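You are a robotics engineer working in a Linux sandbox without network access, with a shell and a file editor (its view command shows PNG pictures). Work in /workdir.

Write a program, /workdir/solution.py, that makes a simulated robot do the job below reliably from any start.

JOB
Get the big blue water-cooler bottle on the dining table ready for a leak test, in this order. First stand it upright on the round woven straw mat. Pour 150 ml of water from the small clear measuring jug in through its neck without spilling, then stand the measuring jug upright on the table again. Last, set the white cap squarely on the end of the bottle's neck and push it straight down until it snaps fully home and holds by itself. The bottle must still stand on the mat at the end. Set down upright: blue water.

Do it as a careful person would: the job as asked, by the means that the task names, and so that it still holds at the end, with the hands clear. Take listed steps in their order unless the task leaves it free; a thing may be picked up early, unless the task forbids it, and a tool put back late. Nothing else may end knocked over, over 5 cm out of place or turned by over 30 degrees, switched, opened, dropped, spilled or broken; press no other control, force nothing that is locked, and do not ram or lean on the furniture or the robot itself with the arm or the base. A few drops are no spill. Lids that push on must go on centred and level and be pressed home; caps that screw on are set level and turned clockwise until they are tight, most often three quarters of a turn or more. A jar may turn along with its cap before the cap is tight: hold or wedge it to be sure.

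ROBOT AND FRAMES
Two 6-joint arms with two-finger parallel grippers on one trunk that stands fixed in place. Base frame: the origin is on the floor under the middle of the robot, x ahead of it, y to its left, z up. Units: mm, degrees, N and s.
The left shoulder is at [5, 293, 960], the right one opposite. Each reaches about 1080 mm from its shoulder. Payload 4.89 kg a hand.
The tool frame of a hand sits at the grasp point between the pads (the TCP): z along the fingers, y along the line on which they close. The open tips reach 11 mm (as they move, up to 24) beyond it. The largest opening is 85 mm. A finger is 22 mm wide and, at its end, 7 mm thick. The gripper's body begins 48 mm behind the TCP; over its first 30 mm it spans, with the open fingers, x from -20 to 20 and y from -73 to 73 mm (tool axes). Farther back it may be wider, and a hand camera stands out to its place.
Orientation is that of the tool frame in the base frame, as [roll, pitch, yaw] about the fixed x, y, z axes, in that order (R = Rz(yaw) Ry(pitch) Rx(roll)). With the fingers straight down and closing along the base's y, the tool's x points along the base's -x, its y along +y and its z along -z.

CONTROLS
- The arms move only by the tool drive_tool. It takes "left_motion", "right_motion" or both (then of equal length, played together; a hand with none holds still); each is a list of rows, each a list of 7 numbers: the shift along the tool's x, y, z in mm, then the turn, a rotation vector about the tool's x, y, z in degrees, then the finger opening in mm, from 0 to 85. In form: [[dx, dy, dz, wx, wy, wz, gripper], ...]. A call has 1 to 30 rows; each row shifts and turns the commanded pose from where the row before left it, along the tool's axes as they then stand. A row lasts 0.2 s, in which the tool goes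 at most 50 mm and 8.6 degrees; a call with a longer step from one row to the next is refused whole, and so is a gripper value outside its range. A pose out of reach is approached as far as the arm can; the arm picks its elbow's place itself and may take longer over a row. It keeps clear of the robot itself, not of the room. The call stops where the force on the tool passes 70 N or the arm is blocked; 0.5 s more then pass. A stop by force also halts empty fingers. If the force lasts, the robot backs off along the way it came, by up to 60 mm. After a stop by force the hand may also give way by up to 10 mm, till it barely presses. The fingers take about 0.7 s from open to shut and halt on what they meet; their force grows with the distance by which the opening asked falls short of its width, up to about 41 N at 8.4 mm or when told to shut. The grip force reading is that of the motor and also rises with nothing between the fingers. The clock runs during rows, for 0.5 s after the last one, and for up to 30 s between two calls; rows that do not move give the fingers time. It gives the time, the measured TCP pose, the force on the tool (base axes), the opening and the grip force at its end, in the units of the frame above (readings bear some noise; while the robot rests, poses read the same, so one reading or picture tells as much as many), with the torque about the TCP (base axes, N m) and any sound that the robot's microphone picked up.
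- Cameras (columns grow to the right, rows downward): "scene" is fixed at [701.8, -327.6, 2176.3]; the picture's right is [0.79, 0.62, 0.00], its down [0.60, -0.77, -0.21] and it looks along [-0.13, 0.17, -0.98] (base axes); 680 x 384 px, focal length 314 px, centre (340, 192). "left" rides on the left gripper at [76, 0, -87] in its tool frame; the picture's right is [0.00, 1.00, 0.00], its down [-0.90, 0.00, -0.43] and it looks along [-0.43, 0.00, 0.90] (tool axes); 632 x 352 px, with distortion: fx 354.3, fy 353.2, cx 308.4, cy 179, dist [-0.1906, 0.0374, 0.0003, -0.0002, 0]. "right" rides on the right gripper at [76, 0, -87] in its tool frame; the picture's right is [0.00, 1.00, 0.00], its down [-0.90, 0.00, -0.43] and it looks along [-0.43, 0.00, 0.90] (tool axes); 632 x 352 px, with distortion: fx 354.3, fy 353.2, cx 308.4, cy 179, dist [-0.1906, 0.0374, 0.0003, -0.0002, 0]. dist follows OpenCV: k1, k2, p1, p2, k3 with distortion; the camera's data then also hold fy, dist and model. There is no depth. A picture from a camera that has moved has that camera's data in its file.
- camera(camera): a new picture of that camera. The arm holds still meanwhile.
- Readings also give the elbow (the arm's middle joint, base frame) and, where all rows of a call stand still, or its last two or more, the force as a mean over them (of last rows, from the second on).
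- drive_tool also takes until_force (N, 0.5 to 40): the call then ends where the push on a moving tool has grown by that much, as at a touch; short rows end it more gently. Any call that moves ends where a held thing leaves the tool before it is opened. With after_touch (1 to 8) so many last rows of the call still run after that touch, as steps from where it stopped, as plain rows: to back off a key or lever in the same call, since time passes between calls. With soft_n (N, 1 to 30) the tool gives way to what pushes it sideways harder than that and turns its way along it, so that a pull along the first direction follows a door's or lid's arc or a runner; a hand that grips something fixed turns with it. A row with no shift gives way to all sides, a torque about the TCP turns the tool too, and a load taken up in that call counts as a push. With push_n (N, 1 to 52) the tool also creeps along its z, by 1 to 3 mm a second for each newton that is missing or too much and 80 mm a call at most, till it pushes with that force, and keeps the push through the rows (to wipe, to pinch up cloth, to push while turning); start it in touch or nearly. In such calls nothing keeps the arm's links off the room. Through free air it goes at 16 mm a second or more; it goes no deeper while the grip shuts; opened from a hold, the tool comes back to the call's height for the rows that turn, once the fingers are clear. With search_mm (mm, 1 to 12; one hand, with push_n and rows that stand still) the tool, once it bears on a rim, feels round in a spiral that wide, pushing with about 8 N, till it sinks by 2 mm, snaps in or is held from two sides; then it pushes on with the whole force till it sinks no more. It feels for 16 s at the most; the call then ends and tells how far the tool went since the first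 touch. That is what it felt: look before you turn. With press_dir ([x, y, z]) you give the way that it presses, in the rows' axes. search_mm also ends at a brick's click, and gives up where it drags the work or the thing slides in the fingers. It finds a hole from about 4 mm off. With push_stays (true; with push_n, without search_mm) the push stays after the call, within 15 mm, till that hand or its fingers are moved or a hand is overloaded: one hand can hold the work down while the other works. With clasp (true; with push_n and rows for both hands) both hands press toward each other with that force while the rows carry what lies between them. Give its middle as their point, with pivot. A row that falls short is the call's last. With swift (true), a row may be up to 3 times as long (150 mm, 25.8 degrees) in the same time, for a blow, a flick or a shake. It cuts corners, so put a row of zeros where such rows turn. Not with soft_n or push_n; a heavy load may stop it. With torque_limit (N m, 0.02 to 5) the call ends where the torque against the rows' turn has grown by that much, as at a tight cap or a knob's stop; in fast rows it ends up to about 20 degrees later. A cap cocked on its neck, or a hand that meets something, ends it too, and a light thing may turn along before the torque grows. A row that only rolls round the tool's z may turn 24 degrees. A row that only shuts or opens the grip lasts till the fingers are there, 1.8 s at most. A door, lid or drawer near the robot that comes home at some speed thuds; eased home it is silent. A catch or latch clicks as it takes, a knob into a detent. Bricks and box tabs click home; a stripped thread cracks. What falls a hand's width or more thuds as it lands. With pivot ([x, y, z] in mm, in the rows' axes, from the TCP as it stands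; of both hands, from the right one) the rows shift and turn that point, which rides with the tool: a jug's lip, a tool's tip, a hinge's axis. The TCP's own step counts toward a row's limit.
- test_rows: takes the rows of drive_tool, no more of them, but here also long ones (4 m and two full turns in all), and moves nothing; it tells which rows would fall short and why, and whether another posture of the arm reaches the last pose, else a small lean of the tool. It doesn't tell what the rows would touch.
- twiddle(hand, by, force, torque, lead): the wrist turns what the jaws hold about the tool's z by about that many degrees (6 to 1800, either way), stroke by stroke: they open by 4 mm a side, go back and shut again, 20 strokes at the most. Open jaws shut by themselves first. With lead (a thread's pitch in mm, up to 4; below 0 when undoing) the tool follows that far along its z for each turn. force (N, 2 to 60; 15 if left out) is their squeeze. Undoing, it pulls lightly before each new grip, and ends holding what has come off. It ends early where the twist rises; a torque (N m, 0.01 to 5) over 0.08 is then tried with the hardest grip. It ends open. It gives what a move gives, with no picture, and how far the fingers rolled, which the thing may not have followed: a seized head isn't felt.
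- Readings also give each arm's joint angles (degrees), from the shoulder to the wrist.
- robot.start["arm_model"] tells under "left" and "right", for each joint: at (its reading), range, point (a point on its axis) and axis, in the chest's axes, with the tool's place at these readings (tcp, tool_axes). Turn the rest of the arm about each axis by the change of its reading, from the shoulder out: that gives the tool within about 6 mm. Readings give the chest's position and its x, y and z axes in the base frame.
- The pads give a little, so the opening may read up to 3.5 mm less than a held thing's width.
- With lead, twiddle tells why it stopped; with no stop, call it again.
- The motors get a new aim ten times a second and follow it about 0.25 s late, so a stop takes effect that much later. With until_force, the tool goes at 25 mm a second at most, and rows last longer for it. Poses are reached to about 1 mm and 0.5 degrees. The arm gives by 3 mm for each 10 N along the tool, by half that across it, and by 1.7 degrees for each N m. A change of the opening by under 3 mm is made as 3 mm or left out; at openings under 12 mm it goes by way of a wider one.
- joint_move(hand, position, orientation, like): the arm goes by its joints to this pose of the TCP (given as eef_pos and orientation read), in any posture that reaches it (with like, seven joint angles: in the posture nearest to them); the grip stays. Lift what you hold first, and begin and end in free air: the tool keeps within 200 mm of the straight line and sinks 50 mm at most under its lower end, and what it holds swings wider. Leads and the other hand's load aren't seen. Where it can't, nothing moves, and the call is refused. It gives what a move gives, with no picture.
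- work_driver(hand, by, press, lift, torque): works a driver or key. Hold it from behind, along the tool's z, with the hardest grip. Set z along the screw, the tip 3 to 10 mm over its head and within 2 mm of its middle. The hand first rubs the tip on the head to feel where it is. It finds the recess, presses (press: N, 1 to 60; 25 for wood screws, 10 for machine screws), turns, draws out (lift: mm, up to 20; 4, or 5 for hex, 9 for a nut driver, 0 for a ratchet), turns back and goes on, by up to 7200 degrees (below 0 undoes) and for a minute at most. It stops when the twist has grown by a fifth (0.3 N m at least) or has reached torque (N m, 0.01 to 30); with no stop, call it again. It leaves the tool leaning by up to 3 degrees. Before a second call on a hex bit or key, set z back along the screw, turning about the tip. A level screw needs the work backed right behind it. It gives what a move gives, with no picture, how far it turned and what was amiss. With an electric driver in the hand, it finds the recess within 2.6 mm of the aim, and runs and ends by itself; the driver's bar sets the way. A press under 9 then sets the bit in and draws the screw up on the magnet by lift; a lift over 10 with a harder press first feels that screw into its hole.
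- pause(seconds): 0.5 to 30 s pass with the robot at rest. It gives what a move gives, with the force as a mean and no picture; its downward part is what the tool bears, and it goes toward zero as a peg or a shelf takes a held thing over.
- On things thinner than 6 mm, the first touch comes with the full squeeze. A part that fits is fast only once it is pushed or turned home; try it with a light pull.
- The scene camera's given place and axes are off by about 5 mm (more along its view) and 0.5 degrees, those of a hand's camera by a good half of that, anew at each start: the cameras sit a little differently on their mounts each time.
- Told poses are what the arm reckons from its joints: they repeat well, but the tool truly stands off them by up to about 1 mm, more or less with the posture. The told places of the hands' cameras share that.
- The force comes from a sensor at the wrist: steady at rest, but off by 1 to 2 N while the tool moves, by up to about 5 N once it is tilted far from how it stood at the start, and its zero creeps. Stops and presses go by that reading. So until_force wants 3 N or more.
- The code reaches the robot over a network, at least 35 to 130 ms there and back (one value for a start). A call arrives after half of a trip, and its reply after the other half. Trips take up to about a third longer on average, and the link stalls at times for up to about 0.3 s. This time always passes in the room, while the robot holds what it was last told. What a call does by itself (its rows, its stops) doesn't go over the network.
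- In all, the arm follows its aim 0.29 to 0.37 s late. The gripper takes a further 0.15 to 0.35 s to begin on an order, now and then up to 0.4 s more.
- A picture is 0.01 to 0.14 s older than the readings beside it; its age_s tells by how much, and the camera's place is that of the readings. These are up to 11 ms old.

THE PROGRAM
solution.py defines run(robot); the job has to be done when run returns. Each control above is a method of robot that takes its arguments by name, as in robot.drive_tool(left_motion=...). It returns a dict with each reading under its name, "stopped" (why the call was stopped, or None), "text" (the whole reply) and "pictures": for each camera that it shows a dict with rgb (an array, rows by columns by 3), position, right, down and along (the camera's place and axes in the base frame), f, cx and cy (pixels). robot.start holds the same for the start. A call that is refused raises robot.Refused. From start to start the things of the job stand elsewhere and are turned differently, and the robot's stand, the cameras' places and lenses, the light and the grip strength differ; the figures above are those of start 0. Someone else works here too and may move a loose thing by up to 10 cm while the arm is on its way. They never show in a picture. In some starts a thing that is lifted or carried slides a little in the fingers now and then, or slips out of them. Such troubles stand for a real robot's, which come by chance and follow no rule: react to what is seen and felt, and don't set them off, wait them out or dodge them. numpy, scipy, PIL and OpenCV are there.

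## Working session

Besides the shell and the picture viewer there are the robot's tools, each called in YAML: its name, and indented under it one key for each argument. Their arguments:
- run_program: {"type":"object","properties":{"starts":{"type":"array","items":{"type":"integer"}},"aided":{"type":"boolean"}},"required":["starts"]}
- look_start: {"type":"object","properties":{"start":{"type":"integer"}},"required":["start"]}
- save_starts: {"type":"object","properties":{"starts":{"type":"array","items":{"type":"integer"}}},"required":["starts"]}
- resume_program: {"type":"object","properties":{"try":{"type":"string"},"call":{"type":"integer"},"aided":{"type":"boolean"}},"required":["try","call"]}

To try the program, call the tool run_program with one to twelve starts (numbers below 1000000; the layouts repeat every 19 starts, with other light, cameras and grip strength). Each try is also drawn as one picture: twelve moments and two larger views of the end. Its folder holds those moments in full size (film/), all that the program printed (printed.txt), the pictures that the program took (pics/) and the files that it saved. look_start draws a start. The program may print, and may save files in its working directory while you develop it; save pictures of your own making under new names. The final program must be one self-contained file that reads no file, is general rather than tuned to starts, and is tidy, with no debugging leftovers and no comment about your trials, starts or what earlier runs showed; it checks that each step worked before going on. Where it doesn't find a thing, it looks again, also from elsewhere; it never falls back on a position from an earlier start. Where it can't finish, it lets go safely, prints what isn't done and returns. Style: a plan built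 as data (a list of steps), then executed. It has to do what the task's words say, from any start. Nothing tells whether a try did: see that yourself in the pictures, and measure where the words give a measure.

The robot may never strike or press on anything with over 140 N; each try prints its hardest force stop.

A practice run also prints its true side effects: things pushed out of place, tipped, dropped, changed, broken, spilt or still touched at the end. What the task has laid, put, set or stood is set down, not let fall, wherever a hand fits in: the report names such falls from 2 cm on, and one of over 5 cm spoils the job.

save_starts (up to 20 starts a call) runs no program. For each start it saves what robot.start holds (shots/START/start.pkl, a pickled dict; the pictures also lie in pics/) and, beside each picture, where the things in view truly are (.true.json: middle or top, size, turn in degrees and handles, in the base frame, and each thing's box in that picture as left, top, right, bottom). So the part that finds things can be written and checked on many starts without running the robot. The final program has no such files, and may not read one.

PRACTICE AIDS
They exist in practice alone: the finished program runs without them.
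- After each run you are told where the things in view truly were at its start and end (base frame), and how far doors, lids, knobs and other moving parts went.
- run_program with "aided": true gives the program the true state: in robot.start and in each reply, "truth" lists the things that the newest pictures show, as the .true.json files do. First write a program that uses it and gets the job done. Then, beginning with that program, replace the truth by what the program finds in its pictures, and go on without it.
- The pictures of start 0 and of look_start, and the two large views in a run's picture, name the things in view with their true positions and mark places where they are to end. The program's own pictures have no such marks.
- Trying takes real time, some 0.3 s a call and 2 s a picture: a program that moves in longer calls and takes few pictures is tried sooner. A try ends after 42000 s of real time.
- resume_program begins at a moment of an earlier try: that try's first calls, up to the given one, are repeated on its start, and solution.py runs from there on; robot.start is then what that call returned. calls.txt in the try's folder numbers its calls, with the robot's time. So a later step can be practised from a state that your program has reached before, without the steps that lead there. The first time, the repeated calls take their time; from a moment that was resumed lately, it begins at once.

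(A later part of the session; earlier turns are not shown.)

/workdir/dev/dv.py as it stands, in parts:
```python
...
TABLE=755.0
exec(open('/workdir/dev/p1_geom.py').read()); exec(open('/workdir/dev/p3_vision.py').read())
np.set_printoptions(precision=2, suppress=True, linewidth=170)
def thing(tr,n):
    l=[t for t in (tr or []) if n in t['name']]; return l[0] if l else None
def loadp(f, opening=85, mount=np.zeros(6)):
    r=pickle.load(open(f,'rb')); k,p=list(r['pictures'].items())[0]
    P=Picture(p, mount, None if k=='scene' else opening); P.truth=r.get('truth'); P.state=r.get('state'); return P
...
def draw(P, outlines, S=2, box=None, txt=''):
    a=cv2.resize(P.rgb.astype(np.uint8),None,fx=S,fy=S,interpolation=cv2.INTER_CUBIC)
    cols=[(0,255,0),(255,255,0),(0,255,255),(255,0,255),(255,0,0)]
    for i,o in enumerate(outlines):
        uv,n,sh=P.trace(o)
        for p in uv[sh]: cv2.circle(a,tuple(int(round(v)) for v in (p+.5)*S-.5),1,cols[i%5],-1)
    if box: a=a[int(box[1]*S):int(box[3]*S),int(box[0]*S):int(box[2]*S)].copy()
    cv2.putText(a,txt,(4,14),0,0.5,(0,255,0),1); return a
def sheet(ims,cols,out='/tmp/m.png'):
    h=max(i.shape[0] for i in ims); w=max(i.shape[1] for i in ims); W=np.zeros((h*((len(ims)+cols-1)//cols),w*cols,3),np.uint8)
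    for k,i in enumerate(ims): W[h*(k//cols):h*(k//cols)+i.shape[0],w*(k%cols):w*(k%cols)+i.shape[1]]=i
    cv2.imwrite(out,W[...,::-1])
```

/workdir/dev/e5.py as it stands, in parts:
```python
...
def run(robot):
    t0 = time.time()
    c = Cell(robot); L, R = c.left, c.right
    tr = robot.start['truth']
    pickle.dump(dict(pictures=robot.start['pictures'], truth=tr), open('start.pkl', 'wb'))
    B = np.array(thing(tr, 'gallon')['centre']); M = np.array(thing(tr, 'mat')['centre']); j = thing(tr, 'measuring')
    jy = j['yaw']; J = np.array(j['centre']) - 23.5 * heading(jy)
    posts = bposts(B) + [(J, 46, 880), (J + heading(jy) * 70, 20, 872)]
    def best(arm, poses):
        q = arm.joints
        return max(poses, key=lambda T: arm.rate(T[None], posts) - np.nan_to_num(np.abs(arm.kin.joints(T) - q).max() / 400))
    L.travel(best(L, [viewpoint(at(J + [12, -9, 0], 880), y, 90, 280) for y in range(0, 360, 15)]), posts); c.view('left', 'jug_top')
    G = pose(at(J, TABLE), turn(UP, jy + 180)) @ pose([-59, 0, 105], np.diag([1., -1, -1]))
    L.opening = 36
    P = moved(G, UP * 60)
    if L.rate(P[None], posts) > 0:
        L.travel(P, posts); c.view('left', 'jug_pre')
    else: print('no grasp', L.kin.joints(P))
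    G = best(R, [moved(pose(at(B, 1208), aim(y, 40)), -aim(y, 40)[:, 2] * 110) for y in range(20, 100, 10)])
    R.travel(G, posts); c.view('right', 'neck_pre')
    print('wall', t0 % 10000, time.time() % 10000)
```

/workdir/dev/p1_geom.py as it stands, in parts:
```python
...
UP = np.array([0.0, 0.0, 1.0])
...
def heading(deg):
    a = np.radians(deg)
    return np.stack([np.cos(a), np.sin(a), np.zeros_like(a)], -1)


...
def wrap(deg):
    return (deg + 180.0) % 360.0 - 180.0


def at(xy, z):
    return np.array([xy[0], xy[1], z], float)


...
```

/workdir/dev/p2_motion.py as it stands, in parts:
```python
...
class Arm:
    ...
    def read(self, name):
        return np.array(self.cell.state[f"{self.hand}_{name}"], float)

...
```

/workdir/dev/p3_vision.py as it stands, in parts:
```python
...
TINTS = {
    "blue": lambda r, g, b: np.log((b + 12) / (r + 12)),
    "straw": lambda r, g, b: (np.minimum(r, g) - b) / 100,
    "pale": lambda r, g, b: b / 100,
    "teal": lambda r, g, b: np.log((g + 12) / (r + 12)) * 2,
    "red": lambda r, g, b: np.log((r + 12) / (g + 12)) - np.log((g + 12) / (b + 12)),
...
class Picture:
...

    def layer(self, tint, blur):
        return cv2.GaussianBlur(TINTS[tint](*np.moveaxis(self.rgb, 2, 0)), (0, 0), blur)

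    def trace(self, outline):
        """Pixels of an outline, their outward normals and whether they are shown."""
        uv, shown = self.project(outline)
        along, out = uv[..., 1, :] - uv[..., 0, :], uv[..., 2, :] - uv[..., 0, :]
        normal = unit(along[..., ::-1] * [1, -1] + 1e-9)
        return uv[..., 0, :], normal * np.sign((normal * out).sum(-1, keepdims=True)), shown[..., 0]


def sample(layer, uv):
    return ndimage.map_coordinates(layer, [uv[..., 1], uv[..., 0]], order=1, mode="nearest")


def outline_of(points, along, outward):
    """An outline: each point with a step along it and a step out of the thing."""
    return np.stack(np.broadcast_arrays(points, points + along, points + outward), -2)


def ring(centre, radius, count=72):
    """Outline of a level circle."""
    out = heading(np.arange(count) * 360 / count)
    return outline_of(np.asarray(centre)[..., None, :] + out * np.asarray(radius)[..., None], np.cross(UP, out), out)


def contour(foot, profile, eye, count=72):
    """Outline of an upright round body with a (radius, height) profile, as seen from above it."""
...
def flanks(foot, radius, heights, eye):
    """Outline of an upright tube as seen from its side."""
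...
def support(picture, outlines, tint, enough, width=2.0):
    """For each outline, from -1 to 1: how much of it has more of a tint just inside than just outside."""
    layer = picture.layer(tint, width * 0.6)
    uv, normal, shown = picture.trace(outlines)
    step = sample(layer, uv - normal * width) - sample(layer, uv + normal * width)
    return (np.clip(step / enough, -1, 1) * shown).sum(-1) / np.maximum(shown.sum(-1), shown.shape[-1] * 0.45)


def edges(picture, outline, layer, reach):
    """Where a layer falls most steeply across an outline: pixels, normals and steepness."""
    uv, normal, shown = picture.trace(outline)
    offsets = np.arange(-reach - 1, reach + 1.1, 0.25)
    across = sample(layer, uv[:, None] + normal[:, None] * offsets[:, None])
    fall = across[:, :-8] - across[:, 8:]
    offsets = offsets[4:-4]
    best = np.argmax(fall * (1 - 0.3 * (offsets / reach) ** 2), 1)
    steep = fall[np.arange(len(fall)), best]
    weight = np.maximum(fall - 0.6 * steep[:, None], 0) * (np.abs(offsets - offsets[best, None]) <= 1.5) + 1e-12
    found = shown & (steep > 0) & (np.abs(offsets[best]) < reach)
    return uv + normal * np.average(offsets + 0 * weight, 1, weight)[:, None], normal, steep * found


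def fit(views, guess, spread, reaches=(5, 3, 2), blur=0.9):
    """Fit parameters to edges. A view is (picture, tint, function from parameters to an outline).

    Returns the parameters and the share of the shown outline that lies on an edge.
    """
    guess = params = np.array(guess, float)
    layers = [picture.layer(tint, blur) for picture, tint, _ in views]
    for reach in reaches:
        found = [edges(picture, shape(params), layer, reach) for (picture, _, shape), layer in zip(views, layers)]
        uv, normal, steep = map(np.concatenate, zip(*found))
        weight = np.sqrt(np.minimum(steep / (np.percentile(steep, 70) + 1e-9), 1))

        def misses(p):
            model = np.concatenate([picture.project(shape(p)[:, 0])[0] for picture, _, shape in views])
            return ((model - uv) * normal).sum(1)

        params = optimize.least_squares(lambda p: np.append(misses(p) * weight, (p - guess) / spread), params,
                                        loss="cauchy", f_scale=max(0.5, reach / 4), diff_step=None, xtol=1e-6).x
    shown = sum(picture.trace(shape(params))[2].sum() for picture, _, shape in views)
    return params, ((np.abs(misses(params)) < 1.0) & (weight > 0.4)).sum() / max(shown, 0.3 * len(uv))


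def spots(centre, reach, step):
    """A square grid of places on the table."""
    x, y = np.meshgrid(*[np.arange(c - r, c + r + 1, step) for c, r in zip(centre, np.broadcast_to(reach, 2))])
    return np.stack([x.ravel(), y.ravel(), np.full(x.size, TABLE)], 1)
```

View /tmp/m.png

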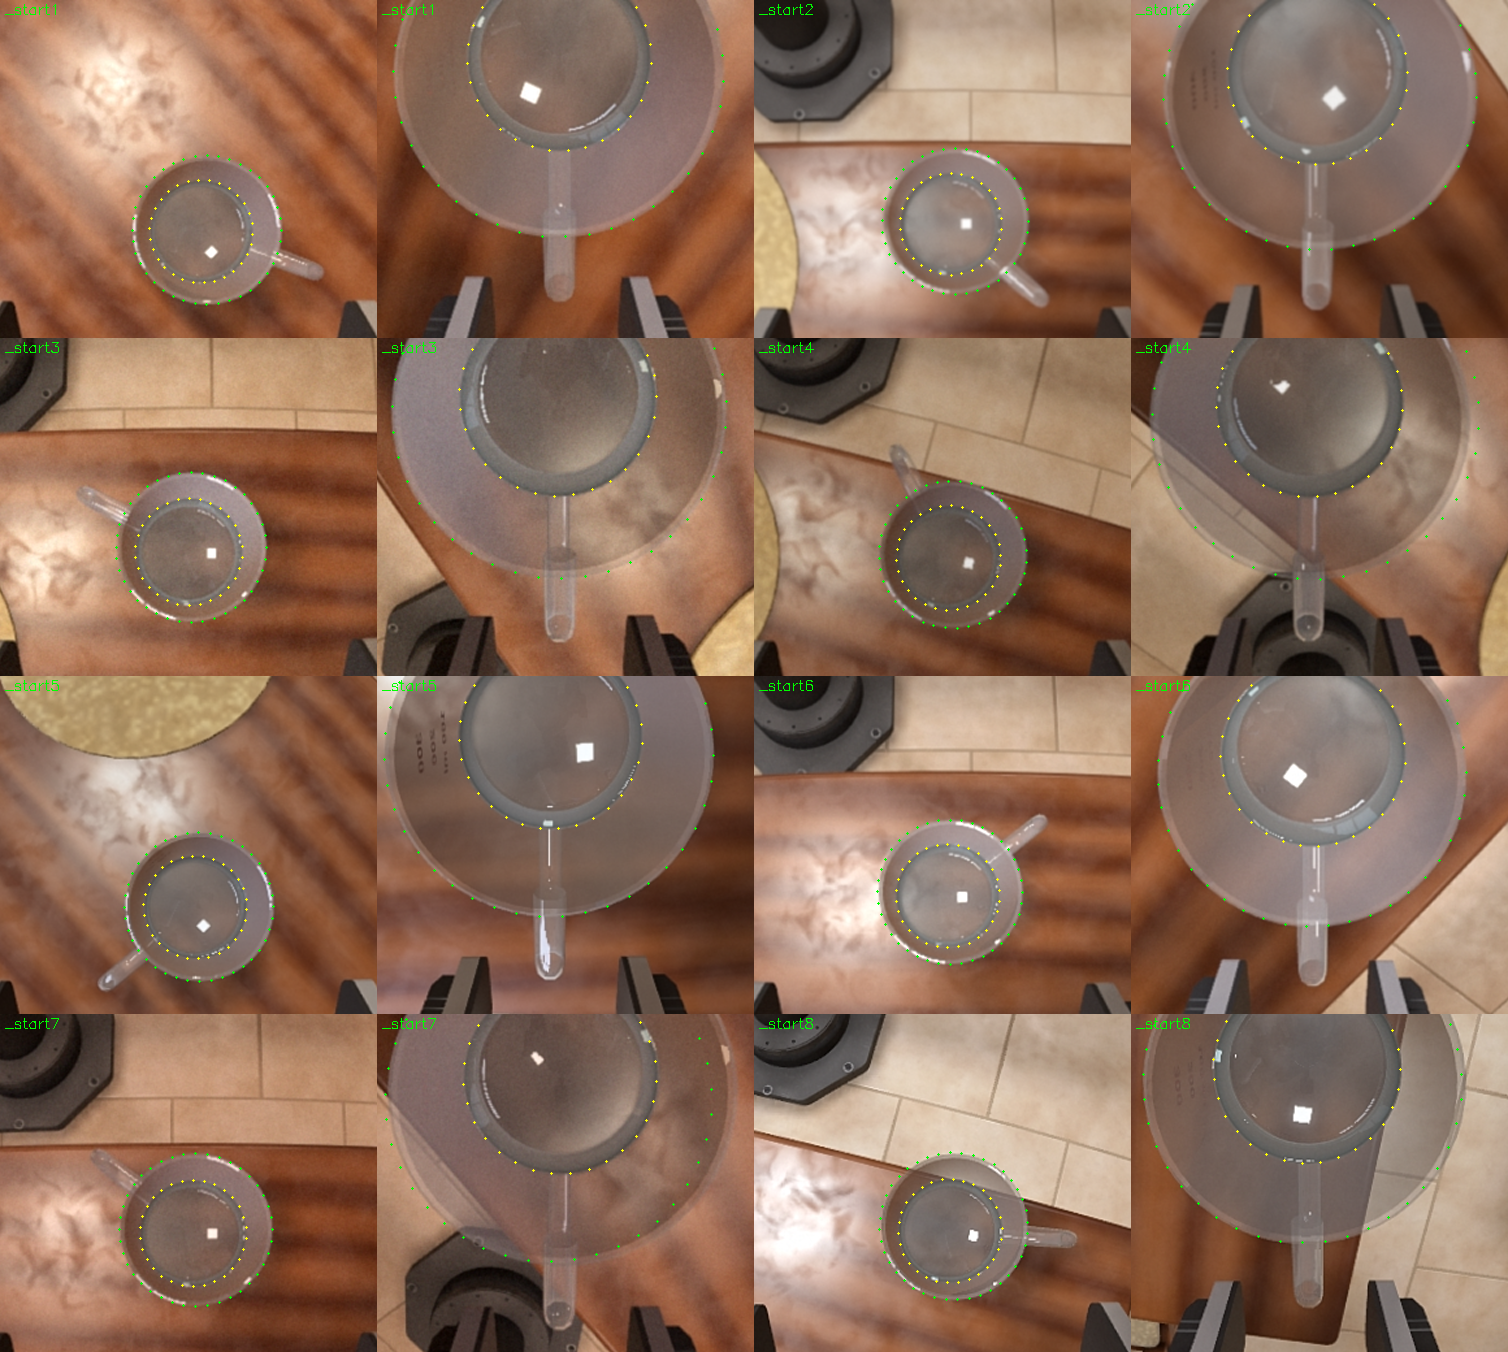

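```bash
cd /workdir; python3 - <<'E'
s=open('dev/p3_vision.py').read()
s=s.replace('''    def layer(self, tint, blur):
        return cv2.GaussianBlur(TINTS[tint](*np.moveaxis(self.rgb, 2, 0)), (0, 0), blur)
''','''    def layers(self, tint, blur):
        """The picture as one tint, or with no tint as its three colours."""
        colours = np.moveaxis(self.rgb, 2, 0)
        return [cv2.GaussianBlur(layer, (0, 0), blur) for layer in ([TINTS[tint](*colours)] if tint else colours)]
''')
s=s.replace('''    layer = picture.layer(tint, width * 0.6)
''','''    layer, = picture.layers(tint, width * 0.6)
''')
s=s.replace('''def edges(picture, outline, layer, reach):
    """Where a layer falls most steeply across an outline: pixels, normals and steepness."""
''','''def alignment(picture, outlines, blur=1.0):
    """For each outline, from -1 to 1: how much of it runs along an edge of any colour."""
    slopes = np.array([np.gradient(layer) for layer in picture.layers(None, 0.9)])
    down, right = slopes[:, 0], slopes[:, 1]
    cos, sin, power = (cv2.GaussianBlur(layer.sum(0), (0, 0), blur)
                       for layer in (right ** 2 - down ** 2, 2 * right * down, right ** 2 + down ** 2))
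    power += 3 * np.median(power)
    uv, normal, shown = picture.trace(outlines)
    nx, ny = normal[..., 0], normal[..., 1]
    along = sample(cos / power, uv) * (nx * nx - ny * ny) + sample(sin / power, uv) * 2 * nx * ny
    return (along * shown).sum(-1) / np.maximum(shown.sum(-1), shown.shape[-1] * 0.45)


def edges(picture, outline, layers, reach):
    """Where a tint falls (or the colour changes) most steeply across an outline: pixels, normals and steepness."""
''')
s=s.replace('''    across = sample(layer, uv[:, None] + normal[:, None] * offsets[:, None])
    fall = across[:, :-8] - across[:, 8:]
''','''    across = np.array([sample(layer, uv[:, None] + normal[:, None] * offsets[:, None]) for layer in layers])
    fall = across[..., :-8] - across[..., 8:]
    fall = fall[0] if len(layers) == 1 else np.linalg.norm(fall, axis=0)
''')
s=s.replace('''    layers = [picture.layer(tint, blur) for picture, tint, _ in views]
    for reach in reaches:
        found = [edges(picture, shape(params), layer, reach) for (picture, _, shape), layer in zip(views, layers)]
        uv, normal, steep = map(np.concatenate, zip(*found))
        weight = np.sqrt(np.minimum(steep / (np.percentile(steep, 70) + 1e-9), 1))
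''','''    tinted = [picture.layers(tint, blur) for picture, tint, _ in views]
    for reach in reaches:
        found = [edges(picture, shape(params), layers, reach) for (picture, _, shape), layers in zip(views, tinted)]
        uv, normal, weight = map(np.concatenate, zip(*found))
''')
s=s.replace('''    found = shown & (steep > 0) & (np.abs(offsets[best]) < reach)
    return uv + normal * np.average(offsets + 0 * weight, 1, weight)[:, None], normal, steep * found
''','''    steep = np.maximum(steep, 0) * shown * (np.abs(offsets[best]) < reach)
    trust = np.sqrt(np.minimum(steep / (np.percentile(steep, 70) + 1e-9), 1))
    return uv + normal * (weight @ offsets / weight.sum(1))[:, None], normal, trust
''').replace("pixels, normals and steepness","pixels, normals and weights").replace(", diff_step=None","")
open('dev/p3_vision.py','w').write(s)
E
cat > /tmp/t.py <<'E'
exec(open('/workdir/dev/dv.py').read())
def handle(foot,yaw,eye):
    h=heading(np.asarray(yaw,float))[...,None,:]; s=np.cross(UP,h)*np.repeat([[-1.],[1.]],16,0)
    r=np.tile(np.r_[np.linspace(49,78,11),np.linspace(50,72,5)],2)[:,None]; z=np.tile(np.r_[[109.]*11,[30.]*5],2)[:,None]
    return outline_of(foot+h*r+s*5.5+UP*z,h,s)
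ims=[]
for d in sorted(glob.glob('runs/007_start*'),key=lambda s:int(s.split('start')[1])):
    Ps=[loadp(f,85 if 'top' in f else 36) for f in sorted(glob.glob(d+'/v0*left*.pkl'))]
    t=thing(Ps[0].truth,'measuring'); J=at(np.array(t['centre'])-23.5*heading(t['yaw']),TABLE)
    out=d[-7:]
    for P in Ps:
        t0=time.time()
        g=spots(J[:2],130,3); g=np.concatenate([g+UP*h for h in (30,45,60,75)])
        sc=support(P,ring(g,40.8,24),'teal',0.25,3.5); c=g[sc.argmax()]; far=np.linalg.norm((g-c)[:,:2],axis=1)>25
        w,qw=fit([(P,'teal',lambda w:ring(w,40.8,120))],c,30,(7,4,2))
        p,q=fit([(P,None,lambda p:ring(at(p,880),p[2],120))],[*w[:2],45],[2,2,3],(4,3,2))
        ys=np.arange(0,360,1.); a=alignment(P,handle(at(w,TABLE),ys,P.eye),1.2); y=ys[a.argmax()]; fy=np.abs(wrap(ys-y))>14
        out+=f' | {sc.max():.2f}/{sc[far].max():.2f} h{w[2]-TABLE:.1f} q{qw:.2f} rim{p[:2]-w[:2]} r{p[2]:.2f} q{q:.2f} yaw{wrap(y-t["yaw"]):.0f} {a.max():.2f}/{a[fy].max():.2f}'
        ims.append(draw(P,[ring(at(p,880),p[2],40),ring(w,40.8,30),handle(at(w,TABLE),y,P.eye)],1.3,(170,0,460,260),d[-7:]))
    print(out, round(time.time()-t0,2))
sheet(ims[4:16],4)
E
python3 /tmp/t.py
```

```text
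_start1 | 0.76/0.46 h42.4 q1.00 rim[-0.13  0.31] r45.22 q0.81 yaw0 0.62/0.02 | 0.85/0.35 h42.2 q1.00 rim[-0.03 -0.09] r45.73 q0.96 yaw0 0.62/0.00 0.33
_start2 | 0.79/0.41 h38.5 q1.00 rim[-0.52  0.13] r43.99 q0.74 yaw-1 0.77/0.10 | 0.81/0.33 h39.5 q1.00 rim[-0.78 -1.17] r43.88 q0.93 yaw0 0.73/0.07 0.34
_start3 | 0.82/0.43 h55.6 q1.00 rim[-0.5   1.46] r44.81 q0.74 yaw1 0.52/0.07 | 0.81/0.39 h55.8 q0.99 rim[-1.38  0.17] r44.90 q0.71 yaw1 0.54/0.00 0.36
_start4 | 0.84/0.40 h47.2 q1.00 rim[0.22 0.56] r44.61 q0.76 yaw0 0.34/0.07 | 0.85/0.29 h46.6 q0.99 rim[0.47 0.05] r44.66 q0.93 yaw0 0.67/0.02 0.34
_start5 | 0.80/0.46 h42.0 q1.00 rim[0.18 0.48] r45.16 q0.83 yaw0 0.64/0.11 | 0.90/0.36 h41.9 q1.00 rim[0.01 0.25] r45.70 q0.99 yaw0 0.65/0.02 0.31
_start6 | 0.83/0.42 h44.6 q1.00 rim[ 0.22 -0.26] r43.86 q0.80 yaw0 0.64/0.08 | 0.80/0.43 h45.7 q1.00 rim[ 1.2  -0.88] r43.42 q0.98 yaw0 0.69/0.10 0.33
_start7 | 0.81/0.43 h54.1 q1.00 rim[-0.31  0.44] r46.35 q0.81 yaw0 0.38/0.08 | 0.75/0.45 h55.0 q0.98 rim[-0.84 -0.97] r45.97 q0.89 yaw-1 0.55/0.10 0.34
_start8 | 0.83/0.41 h45.9 q1.00 rim[0.48 0.44] r44.76 q0.83 yaw0 0.64/0.17 | 0.77/0.43 h44.7 q1.00 rim[-0.29 -0.12] r44.33 q0.94 yaw1 0.70/0.16 0.33
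start10 | 0.83/0.46 h40.2 q1.00 rim[0.15 1.29] r43.69 q0.80 yaw1 0.64/0.14 | 0.86/0.45 h40.5 q1.00 rim[-0.32  0.25] r43.57 q0.98 yaw0 0.52/0.08 0.31
start13 | 0.82/0.41 h38.9 q1.00 rim[-0.07  0.61] r44.38 q0.77 yaw0 0.44/0.13 0.35
start16 | 0.84/0.42 h43.3 q1.00 rim[-0.36  1.09] r44.00 q0.76 yaw0 0.76/0.15 | 0.89/0.42 h44.1 q1.00 rim[-0.12  0.08] r44.77 q0.93 yaw0 0.77/0.07 0.34
start18 | 0.80/0.41 h41.9 q1.00 rim[0.23 1.39] r44.16 q0.79 yaw1 0.47/0.06 | 0.81/0.36 h41.2 q1.00 rim[0.07 0.2 ] r44.84 q0.94 yaw0 0.41/0.05 0.34
```

View /tmp/m.png

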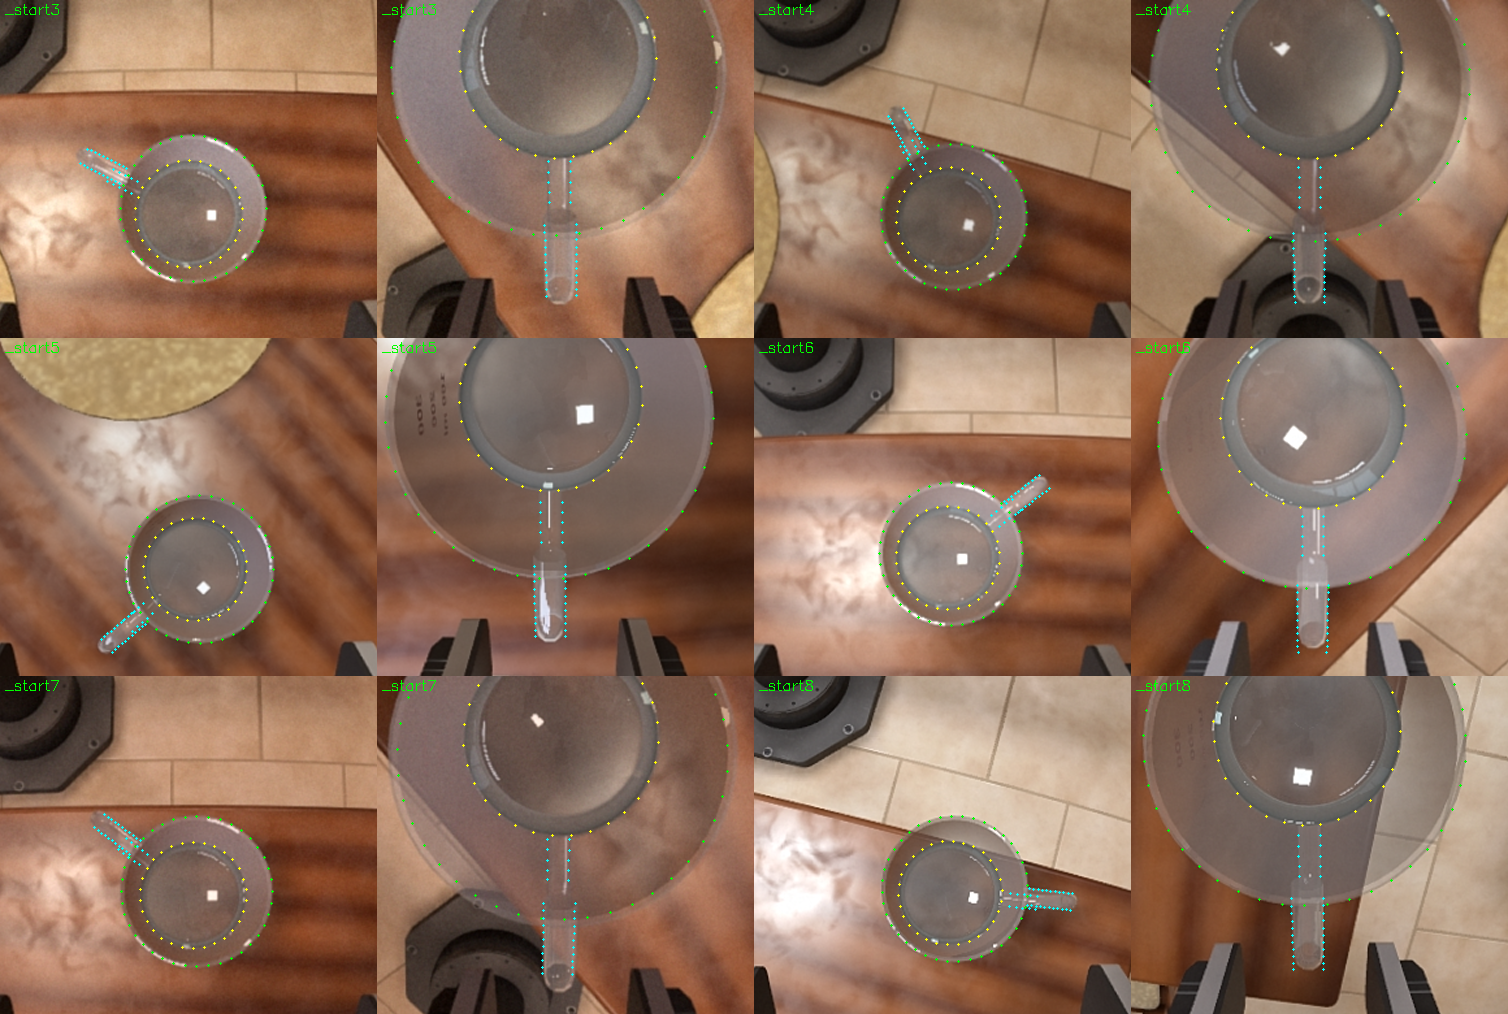

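```bash
cd /workdir; cat > /tmp/t.py <<'E'
exec(open('/workdir/dev/dv.py').read())
ims=[]
def prof(p): return [(p[0]-4,0),(p[0],20),(p[0],p[1])]+[(p[0]-80*(1-np.cos(a)),p[1]+p[2]*np.sin(a)) for a in np.radians([10,20,30,40,50,60,75])]
fs=sorted(glob.glob('runs/007_start*/v0*neck_pre.pkl'))+['runs/003_start0/v01_right_neck_pre.pkl','runs/002_start0/neck_60.pkl','runs/002_start0/neck_top.pkl']
for f in fs:
    P=loadp(f); t=thing(P.truth,'gallon'); B=at(t['centre'],TABLE)
    g=spots(B[:2],130,5); pr=prof([132,320,75]); sc=support(P,contour(g,pr,P.eye,48),'blue',0.25,4); c=g[sc.argmax()]
    p,q=fit([(P,'blue',lambda p:contour(at(p,TABLE),prof(p[2:]),P.eye,120))],[*c[:2],132,320,75],[20,20,5,20,20],(8,4,2))
    p2,q2=fit([(P,'blue',lambda p:contour(at(p,TABLE),pr,P.eye,120))],c[:2],20,(8,4,2))
    ol=[contour(at(p,TABLE),prof(p[2:]),P.eye,60)]
    out=f'{f[5:18]} {sc.max():.2f} d{p[:2]-B[:2]} {p[2:]} q{q:.2f} fixed {p2-B[:2]} q{q2:.2f} yaw {t["yaw"]}'
    m=thing(P.truth,'mat')
    if m:
        M=at(m['centre'],TABLE); g=spots(M[:2],130,5); sc=support(P,ring(g+UP*4,140,48),'straw',0.2,3); c=g[sc.argmax()]
        p,q=fit([(P,'straw',lambda p:ring(at(p,759),140,120))],c[:2],20); out+=f' | mat {sc.max():.2f} {p-M[:2]} q{q:.2f}'; ol.append(ring(at(p,759),140,40))
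    print(out); ims.append(draw(P,ol,0.8,None,f[5:18]))
sheet(ims,3)
E
python3 /tmp/t.py
```

```text
007_start1/v0 1.00 d[ 1.75 -3.57] [132.33 311.24  98.77] q0.97 fixed [1.94 2.51] q0.84 yaw -91.0 | mat 0.54 [-0.01 -0.42] q0.76
007_start10/v 1.00 d[-2.61 -1.55] [132.49 307.39  99.78] q1.00 fixed [-2.72  1.41] q0.91 yaw 64.0 | mat 0.60 [-1.77  1.68] q0.71
007_start13/v 1.00 d[ 1.06 -3.64] [132.09 312.19  99.89] q1.00 fixed [1.16 3.74] q0.91 yaw -154.0 | mat 0.50 [2.85 1.43] q0.71
007_start16/v 0.94 d[ 3.02 -4.09] [132.71 314.97  97.75] q1.00 fixed [4.66 4.63] q0.63 yaw 131.0 | mat 0.58 [ 1.38 -1.38] q0.86
007_start18/v 1.00 d[ 0.29 -3.02] [132.62 310.03  99.44] q1.00 fixed [0.33 2.75] q0.91 yaw 9.0 | mat 0.52 [-3.32 -1.97] q0.69
007_start2/v0 1.00 d[ 1.   -2.65] [130.93 322.29  71.54] q1.00 fixed [ 1.12 -3.47] q0.87 yaw 92.0 | mat 0.31 [-41.11 -79.46] q0.40
007_start3/v0 0.98 d[ 5.71 -2.08] [132.53 311.92  98.45] q1.00 fixed [5.97 4.97] q0.86 yaw -104.0 | mat 0.67 [5.83 6.46] q0.84
007_start4/v0 0.99 d[-3.31 -1.86] [131.81 324.84  75.61] q0.98 fixed [-3.82  2.9 ] q0.78 yaw 172.0 | mat 0.47 [-6.33  1.  ] q0.74
007_start5/v0 1.00 d[ 2.66 -3.47] [131.7  311.32  98.96] q1.00 fixed [2.79 1.86] q0.92 yaw -18.0 | mat 0.49 [3.53 1.88] q0.76
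007_start6/v0 0.95 d[-2.22 -1.34] [131.51 319.4   92.71] q0.97 fixed [-2.56  7.73] q0.73 yaw 95.0 | mat 0.59 [-4.71 10.27] q0.88
007_start7/v0 1.00 d[-2.13 -2.24] [131.79 308.55  99.79] q1.00 fixed [-1.56  0.91] q0.91 yaw -92.0 | mat 0.70 [-3.17 -0.01] q0.82
007_start8/v0 1.00 d[-4.66  0.56] [132.5  311.42  99.77] q1.00 fixed [-3.51  7.4 ] q0.89 yaw 4.0 | mat 0.59 [-8.43  6.99] q0.81
003_start0/v0 0.96 d[-2.06 -1.39] [131.7  318.06  92.76] q1.00 fixed [3.68 3.92] q0.73 yaw -11.0 | mat 0.82 [0.71 2.  ] q0.96
002_start0/ne 0.98 d[-1.31 -2.77] [131.47 317.91  98.13] q1.00 fixed [3.16 4.8 ] q0.78 yaw -11.0 | mat 0.85 [0.2  2.98] q0.93
002_start0/ne 0.98 d[ 4.36 -2.61] [139.58 304.62  73.97] q0.98 fixed [-1.4   2.81] q0.71 yaw -11.0 | mat 0.93 [-4.63 -0.18] q0.98
```

View /tmp/m.png

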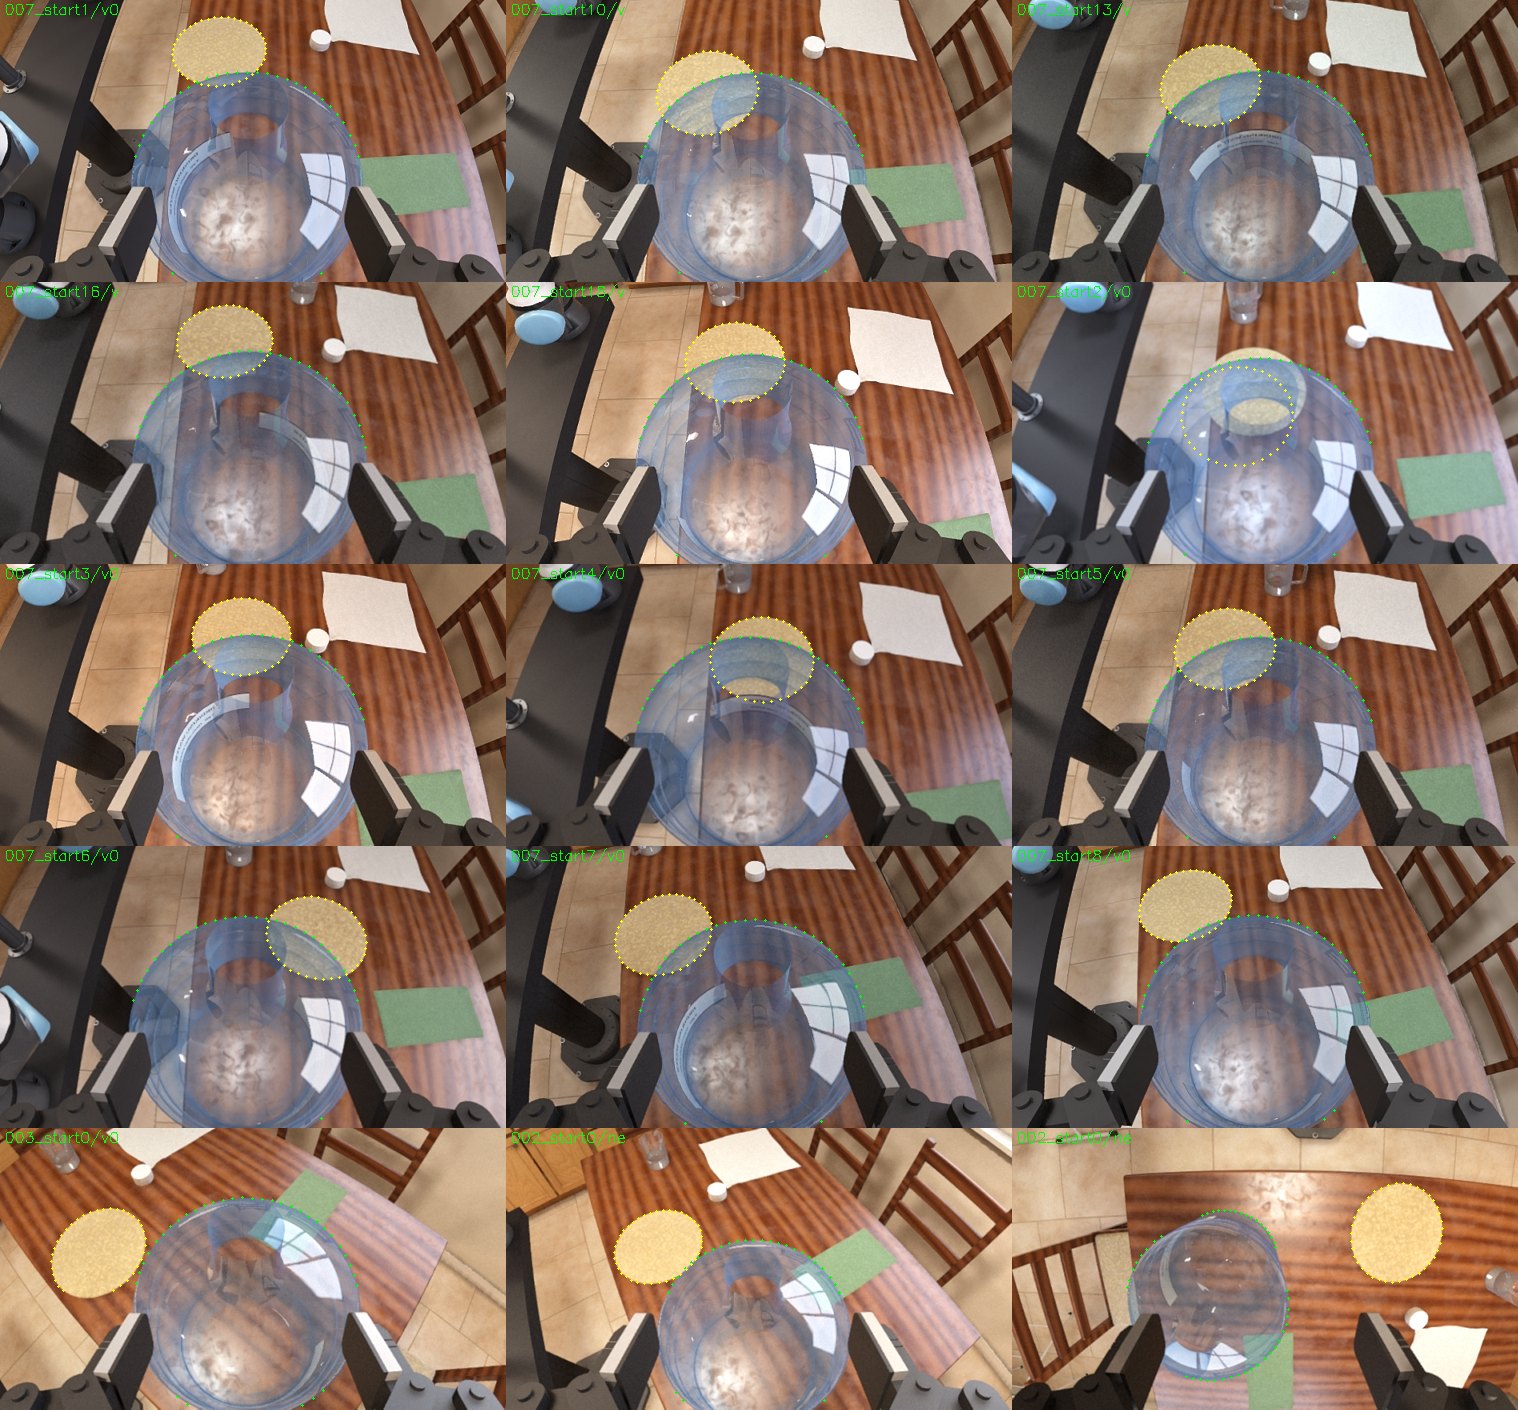

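```bash
cd /workdir; cat > /tmp/t.py <<'E'
exec(open('/workdir/dev/dv.py').read())
def prof(p): return [(p[0]-4,0),(p[0],20),(p[0],p[1])]+[(p[0]-p[3]*(1-np.cos(a)),p[1]+p[2]*np.sin(a)) for a in np.radians([10,20,30,40,50,60,70,80])]
fs=sorted(glob.glob('runs/007_start*/v0*neck_pre.pkl'))+['runs/003_start0/v01_right_neck_pre.pkl','runs/002_start0/neck_60.pkl','runs/002_start0/neck_20.pkl','runs/003_start0/v06_right_obs.pkl','runs/006_start0/v04_right_pour45.pkl']
Ps=[loadp(f) for f in fs]; Bs=[]
for P in Ps:
    t=thing(P.truth,'gallon'); Bs.append(at(t['centre'],t['foot_top_z'][0]))
views=[(P,'blue',(lambda p,P=P,i=i:contour(Bs[i]+at(p[4+2*i:6+2*i],0),prof(p[:4]),P.eye,90))) for i,P in enumerate(Ps)]
p,q=fit(views,[132,315,85,105]+[0,0]*len(Ps),[5,20,20,20]+[2,2]*len(Ps),(8,4,2))
print(p[:4],q); print(p[4:].reshape(-1,2).T); pr=prof(p[:4]); print(np.array(pr).round())
ims=[]
for i in (-3,-2,-1):
    P=Ps[i]; B=Bs[i]; hs=np.linspace(436,472,14)
    g=spots(B[:2],60,1.5)+UP*(B[2]-TABLE); sc=support(P,flanks(g,27.5,hs,P.eye),'blue',0.25,2); c=g[sc.argmax()]
    w,q=fit([(P,'blue',lambda w:flanks(at(w,B[2]),w[2],hs,P.eye))],[*B[:2],27.5],[3,3,5]); print(sc.max(),c-B,w[:2]-B[:2],w[2],q)
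    w2,q=fit([(P,None,lambda w:flanks(at(w,B[2]),w[2],hs,P.eye))],w,[3,3,5],(2,2)); print('   ',w2[:2]-B[:2],w2[2],q)
    ims.append(draw(P,[views[i][2](p),flanks(at(w,B[2]),w[2],hs,P.eye),ring(at(w,B[2]+478),27.5,24)],3,(200,110,440,330)))
sheet(ims,2)
E
python3 /tmp/t.py
```

```text
[137.1  305.79 115.44 133.06] 0.9184491978609626
[[  1.79  -2.4    1.11   3.72   0.31   1.31   5.93  -3.43   2.78  -2.32  -1.46  -4.14   1.78   1.93 -11.56  -9.64  -9.57]
 [ -0.35  -1.12   0.8    2.41  -0.2   -6.06   1.86   0.19  -0.92   5.05  -1.63   4.81   2.01   2.74 -22.82 -19.57 -19.23]]
[[133.   0.]
 [137.  20.]
 [137. 306.]
 [135. 326.]
 [129. 345.]
 [119. 364.]
 [106. 380.]
 [ 90. 394.]
 [ 71. 406.]
 [ 50. 414.]
 [ 27. 419.]]
1.0 [-4.5 -7.5  0. ] [ 0.24 -0.14] 27.654740467274134 0.9642857142857143
    [ 0.3  -0.17] 27.53288558673248 1.0
1.0 [ 43.5 -52.5   0. ] [ 0.69 -0.37] 27.74473888353318 1.0
    [ 0.82 -0.44] 27.587841105358798 1.0
1.0 [ 43.5 -52.5   0. ] [ 0.64 -0.35] 27.86294776938866 1.0
    [ 0.82 -0.45] 27.64375277140001 1.0
```

View /tmp/m.png

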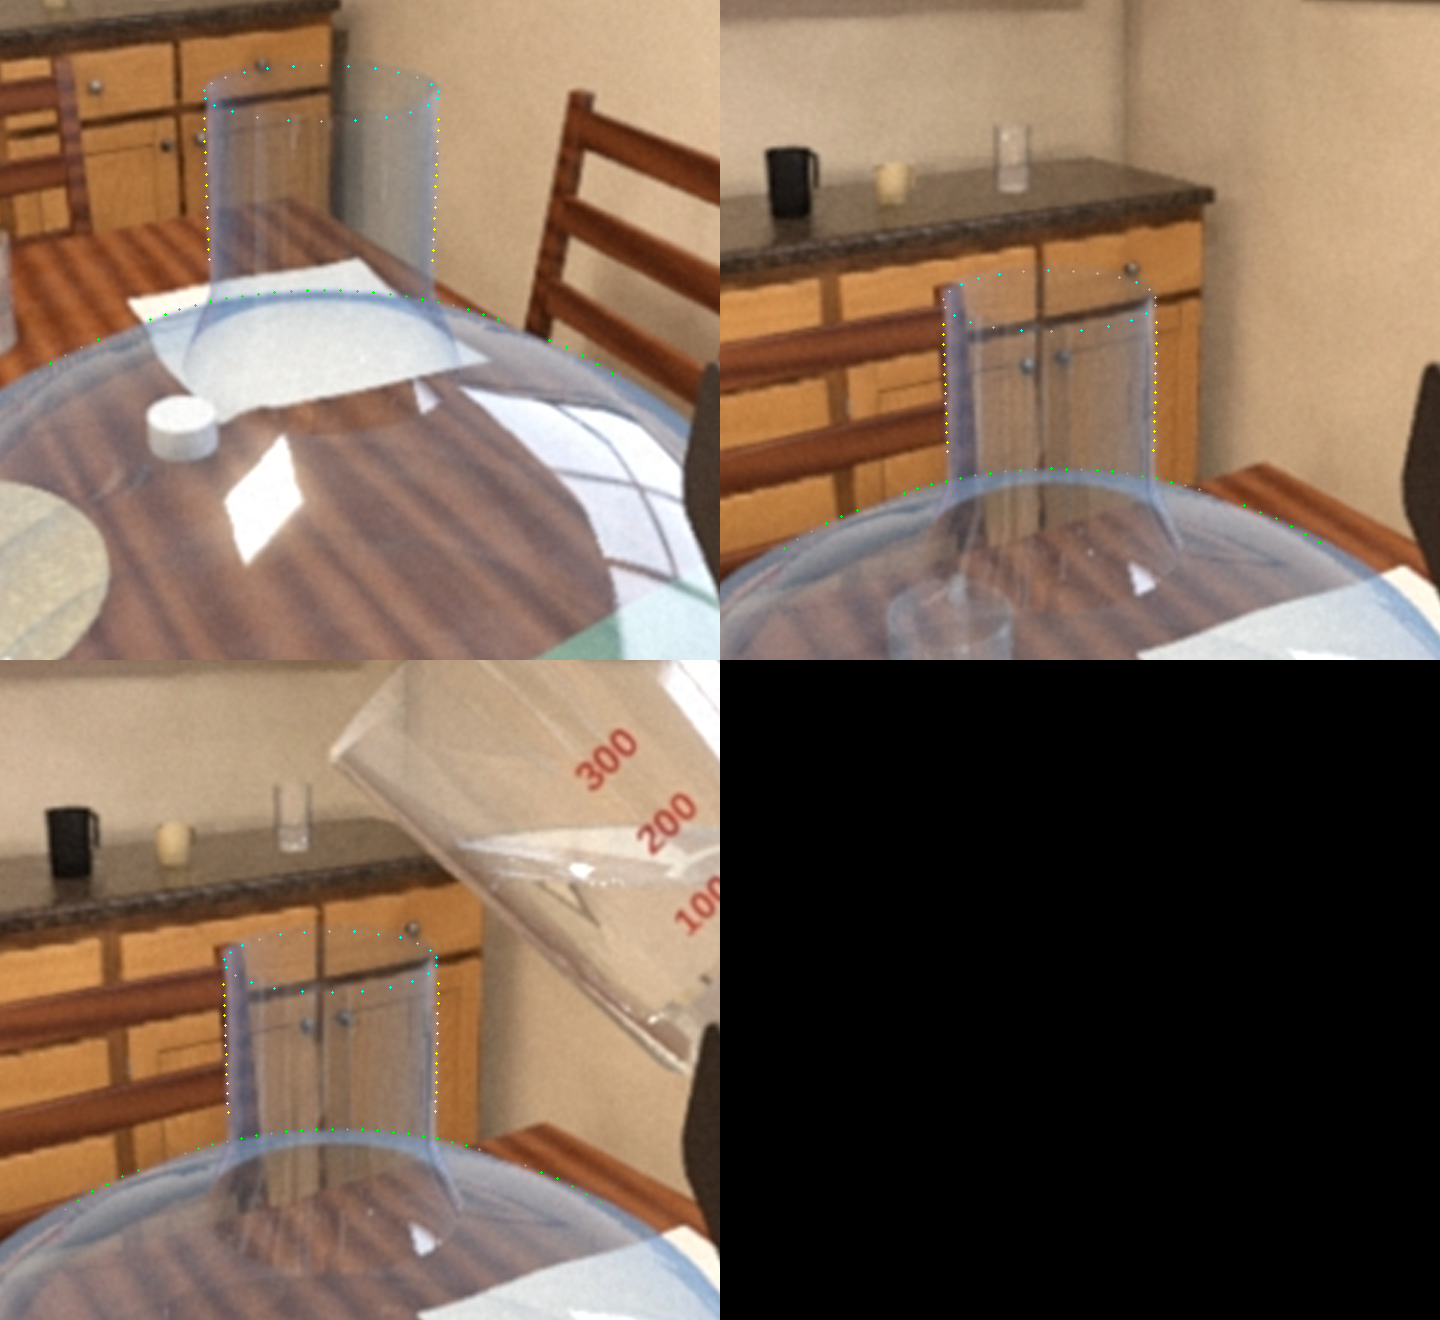

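```bash
cd /workdir; cat > /tmp/t.py <<'E'
exec(open('/workdir/dev/dv.py').read())
def prof(p): return [(p[0]-4,0),(p[0],20),(p[0],p[1])]+[(p[0]-p[3]*(1-np.cos(a)**p[4]),p[1]+p[2]*np.sin(a)**p[4]) for a in np.radians([10,20,30,40,50,60,70,80])]
fs=sorted(glob.glob('runs/007_start*/v0*neck_pre.pkl'))+['runs/003_start0/v01_right_neck_pre.pkl','runs/002_start0/neck_60.pkl','runs/002_start0/neck_20.pkl','runs/003_start0/v06_right_obs.pkl','runs/006_start0/v04_right_pour45.pkl']
Ps=[loadp(f) for f in fs]; Bs=[]
for P in Ps:
    t=thing(P.truth,'gallon'); Bs.append(at(t['centre'],t['foot_top_z'][0]))
views=[(P,'blue',(lambda p,P=P,i=i:contour(Bs[i]+at(p[5+2*i:7+2*i],0),prof(p[:5]),P.eye,90))) for i,P in enumerate(Ps)]
p,q=fit(views,[133,315,90,100,1]+[0,0]*len(Ps),[5,20,20,20,.3]+[2,2]*(len(Ps)-3)+[.1,.1]*3,(25,12,8,4,2))
print(p[:5],q); print(p[5:].reshape(-1,2).T); pr=prof(p[:5]); print(np.array(pr).round().astype(int).tolist())
# mat through the bottle
for P in Ps[:13]:
    m=thing(P.truth,'mat'); M=at(m['centre'],TABLE); g=spots(M[:2],130,4); out=''
    TINTS['light']=lambda r,g,b: g/100
    for name in ('light','al'):
        sc=support(P,ring(g+UP*4,140,48),'light',0.2,2.5) if name=='light' else alignment(P,ring(g+UP*4,140,48),1.5)
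        c=g[sc.argmax()]; far=np.linalg.norm(g-c,axis=1)>30
        w,q=fit([(P,None,lambda p:ring(at(p,759),140,120))],c[:2],20,(3,2)); out+=f' | {name} {sc.max():.2f}/{sc[far].max():.2f} {w-M[:2]} q{q:.2f}'
    print(out)
for f in ('cap_top','cap_45'):
    P=loadp(f'runs/002_start0/{f}.pkl'); t=thing(P.truth,'cap'); print(t); C=at(t['centre'],TABLE)
    g=spots(C[:2],130,3); sc=support(P,ring(g+UP*32,31,32),'pale',0.5,3); c=g[sc.argmax()];far=np.linalg.norm(g-c,axis=1)>20
    for tint in ('pale',None): print(sc.max(),sc[far].max(),fit([(P,tint,lambda p:ring(at(p,787),p[2],120))],[*c[:2],31],20))
E
python3 /tmp/t.py
```

```text
[142.27 288.97 119.74 145.53   0.92] 0.9248322147651007
[[ 1.84 -2.52  1.13  3.75  0.31  1.39  6.12 -3.54  2.86 -2.42 -0.74 -3.6   5.19  3.53  0.    0.01  0.01]
 [ 3.89  2.97  5.06  6.86  3.99 -2.1   6.12  4.39  3.26  9.5   2.38  9.05  4.86  5.8  -2.59 -0.01 -0.  ]]
[[138, 0], [142, 20], [142, 289], [140, 313], [134, 334], [124, 352], [111, 369], [94, 383], [74, 394], [51, 402], [26, 407]]
 | light 1.00/0.41 [-0.25  0.1 ] q0.97 | al 0.78/0.23 [-0.25  0.1 ] q0.97
 | light 0.91/0.30 [-3.7   0.54] q0.74 | al 0.69/0.22 [-3.72  0.54] q0.76
 | light 1.00/0.35 [2.43 1.43] q0.97 | al 0.75/0.16 [2.43 1.43] q0.97
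 | light 1.00/0.41 [ 1.39 -1.27] q1.00 | al 0.80/0.16 [ 1.39 -1.27] q1.00
 | light 0.92/0.29 [-4.81 -2.42] q0.78 | al 0.66/0.25 [-4.81 -2.42] q0.78
 | light 0.84/0.27 [-0.9 -5.3] q0.49 | al 0.58/0.27 [-1.62 -6.82] q0.50
 | light 1.00/0.38 [6.23 6.08] q0.98 | al 0.82/0.20 [6.23 6.08] q0.98
 | light 0.92/0.32 [-5.51  1.29] q0.83 | al 0.71/0.26 [-5.51  1.28] q0.85
 | light 1.00/0.31 [3.21 2.3 ] q0.99 | al 0.77/0.21 [3.21 2.3 ] q0.99
 | light 1.00/0.38 [-3.96  9.86] q1.00 | al 0.82/0.17 [-3.96  9.87] q1.00
 | light 1.00/0.29 [-4.14 -0.42] q0.93 | al 0.79/0.18 [-4.14 -0.42] q0.93
 | light 0.97/0.36 [-8.23  7.25] q0.92 | al 0.82/0.34 [-8.23  7.24] q0.92
 | light 1.00/0.37 [1.39 2.12] q0.99 | al 0.93/0.35 [1.39 2.12] q1.00
{'name': 'water jug cap', 'centre': [850.0, 200.0, 771.0], 'size': [62.0, 62.0, 32.0], 'yaw': 90.0, 'tilt': 0, 'foot_top_z': [755.0, 787.0]}
0.9984567165374756 0.41054779052734375 (array([850.19, 201.39,  30.95]), np.float64(1.0))
0.9984567165374756 0.41054779052734375 (array([850.16, 201.39,  30.95]), np.float64(1.0))
{'name': 'water jug cap', 'centre': [850.0, 200.0, 771.0], 'size': [62.0, 62.0, 32.0], 'yaw': 90.0, 'tilt': 0, 'foot_top_z': [755.0, 787.0]}
1.0 0.32311883465997104 (array([849.28, 201.33,  30.83]), np.float64(1.0))
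1.0 0.32311883465997104 (array([849.26, 201.34,  30.85]), np.float64(1.0))
```

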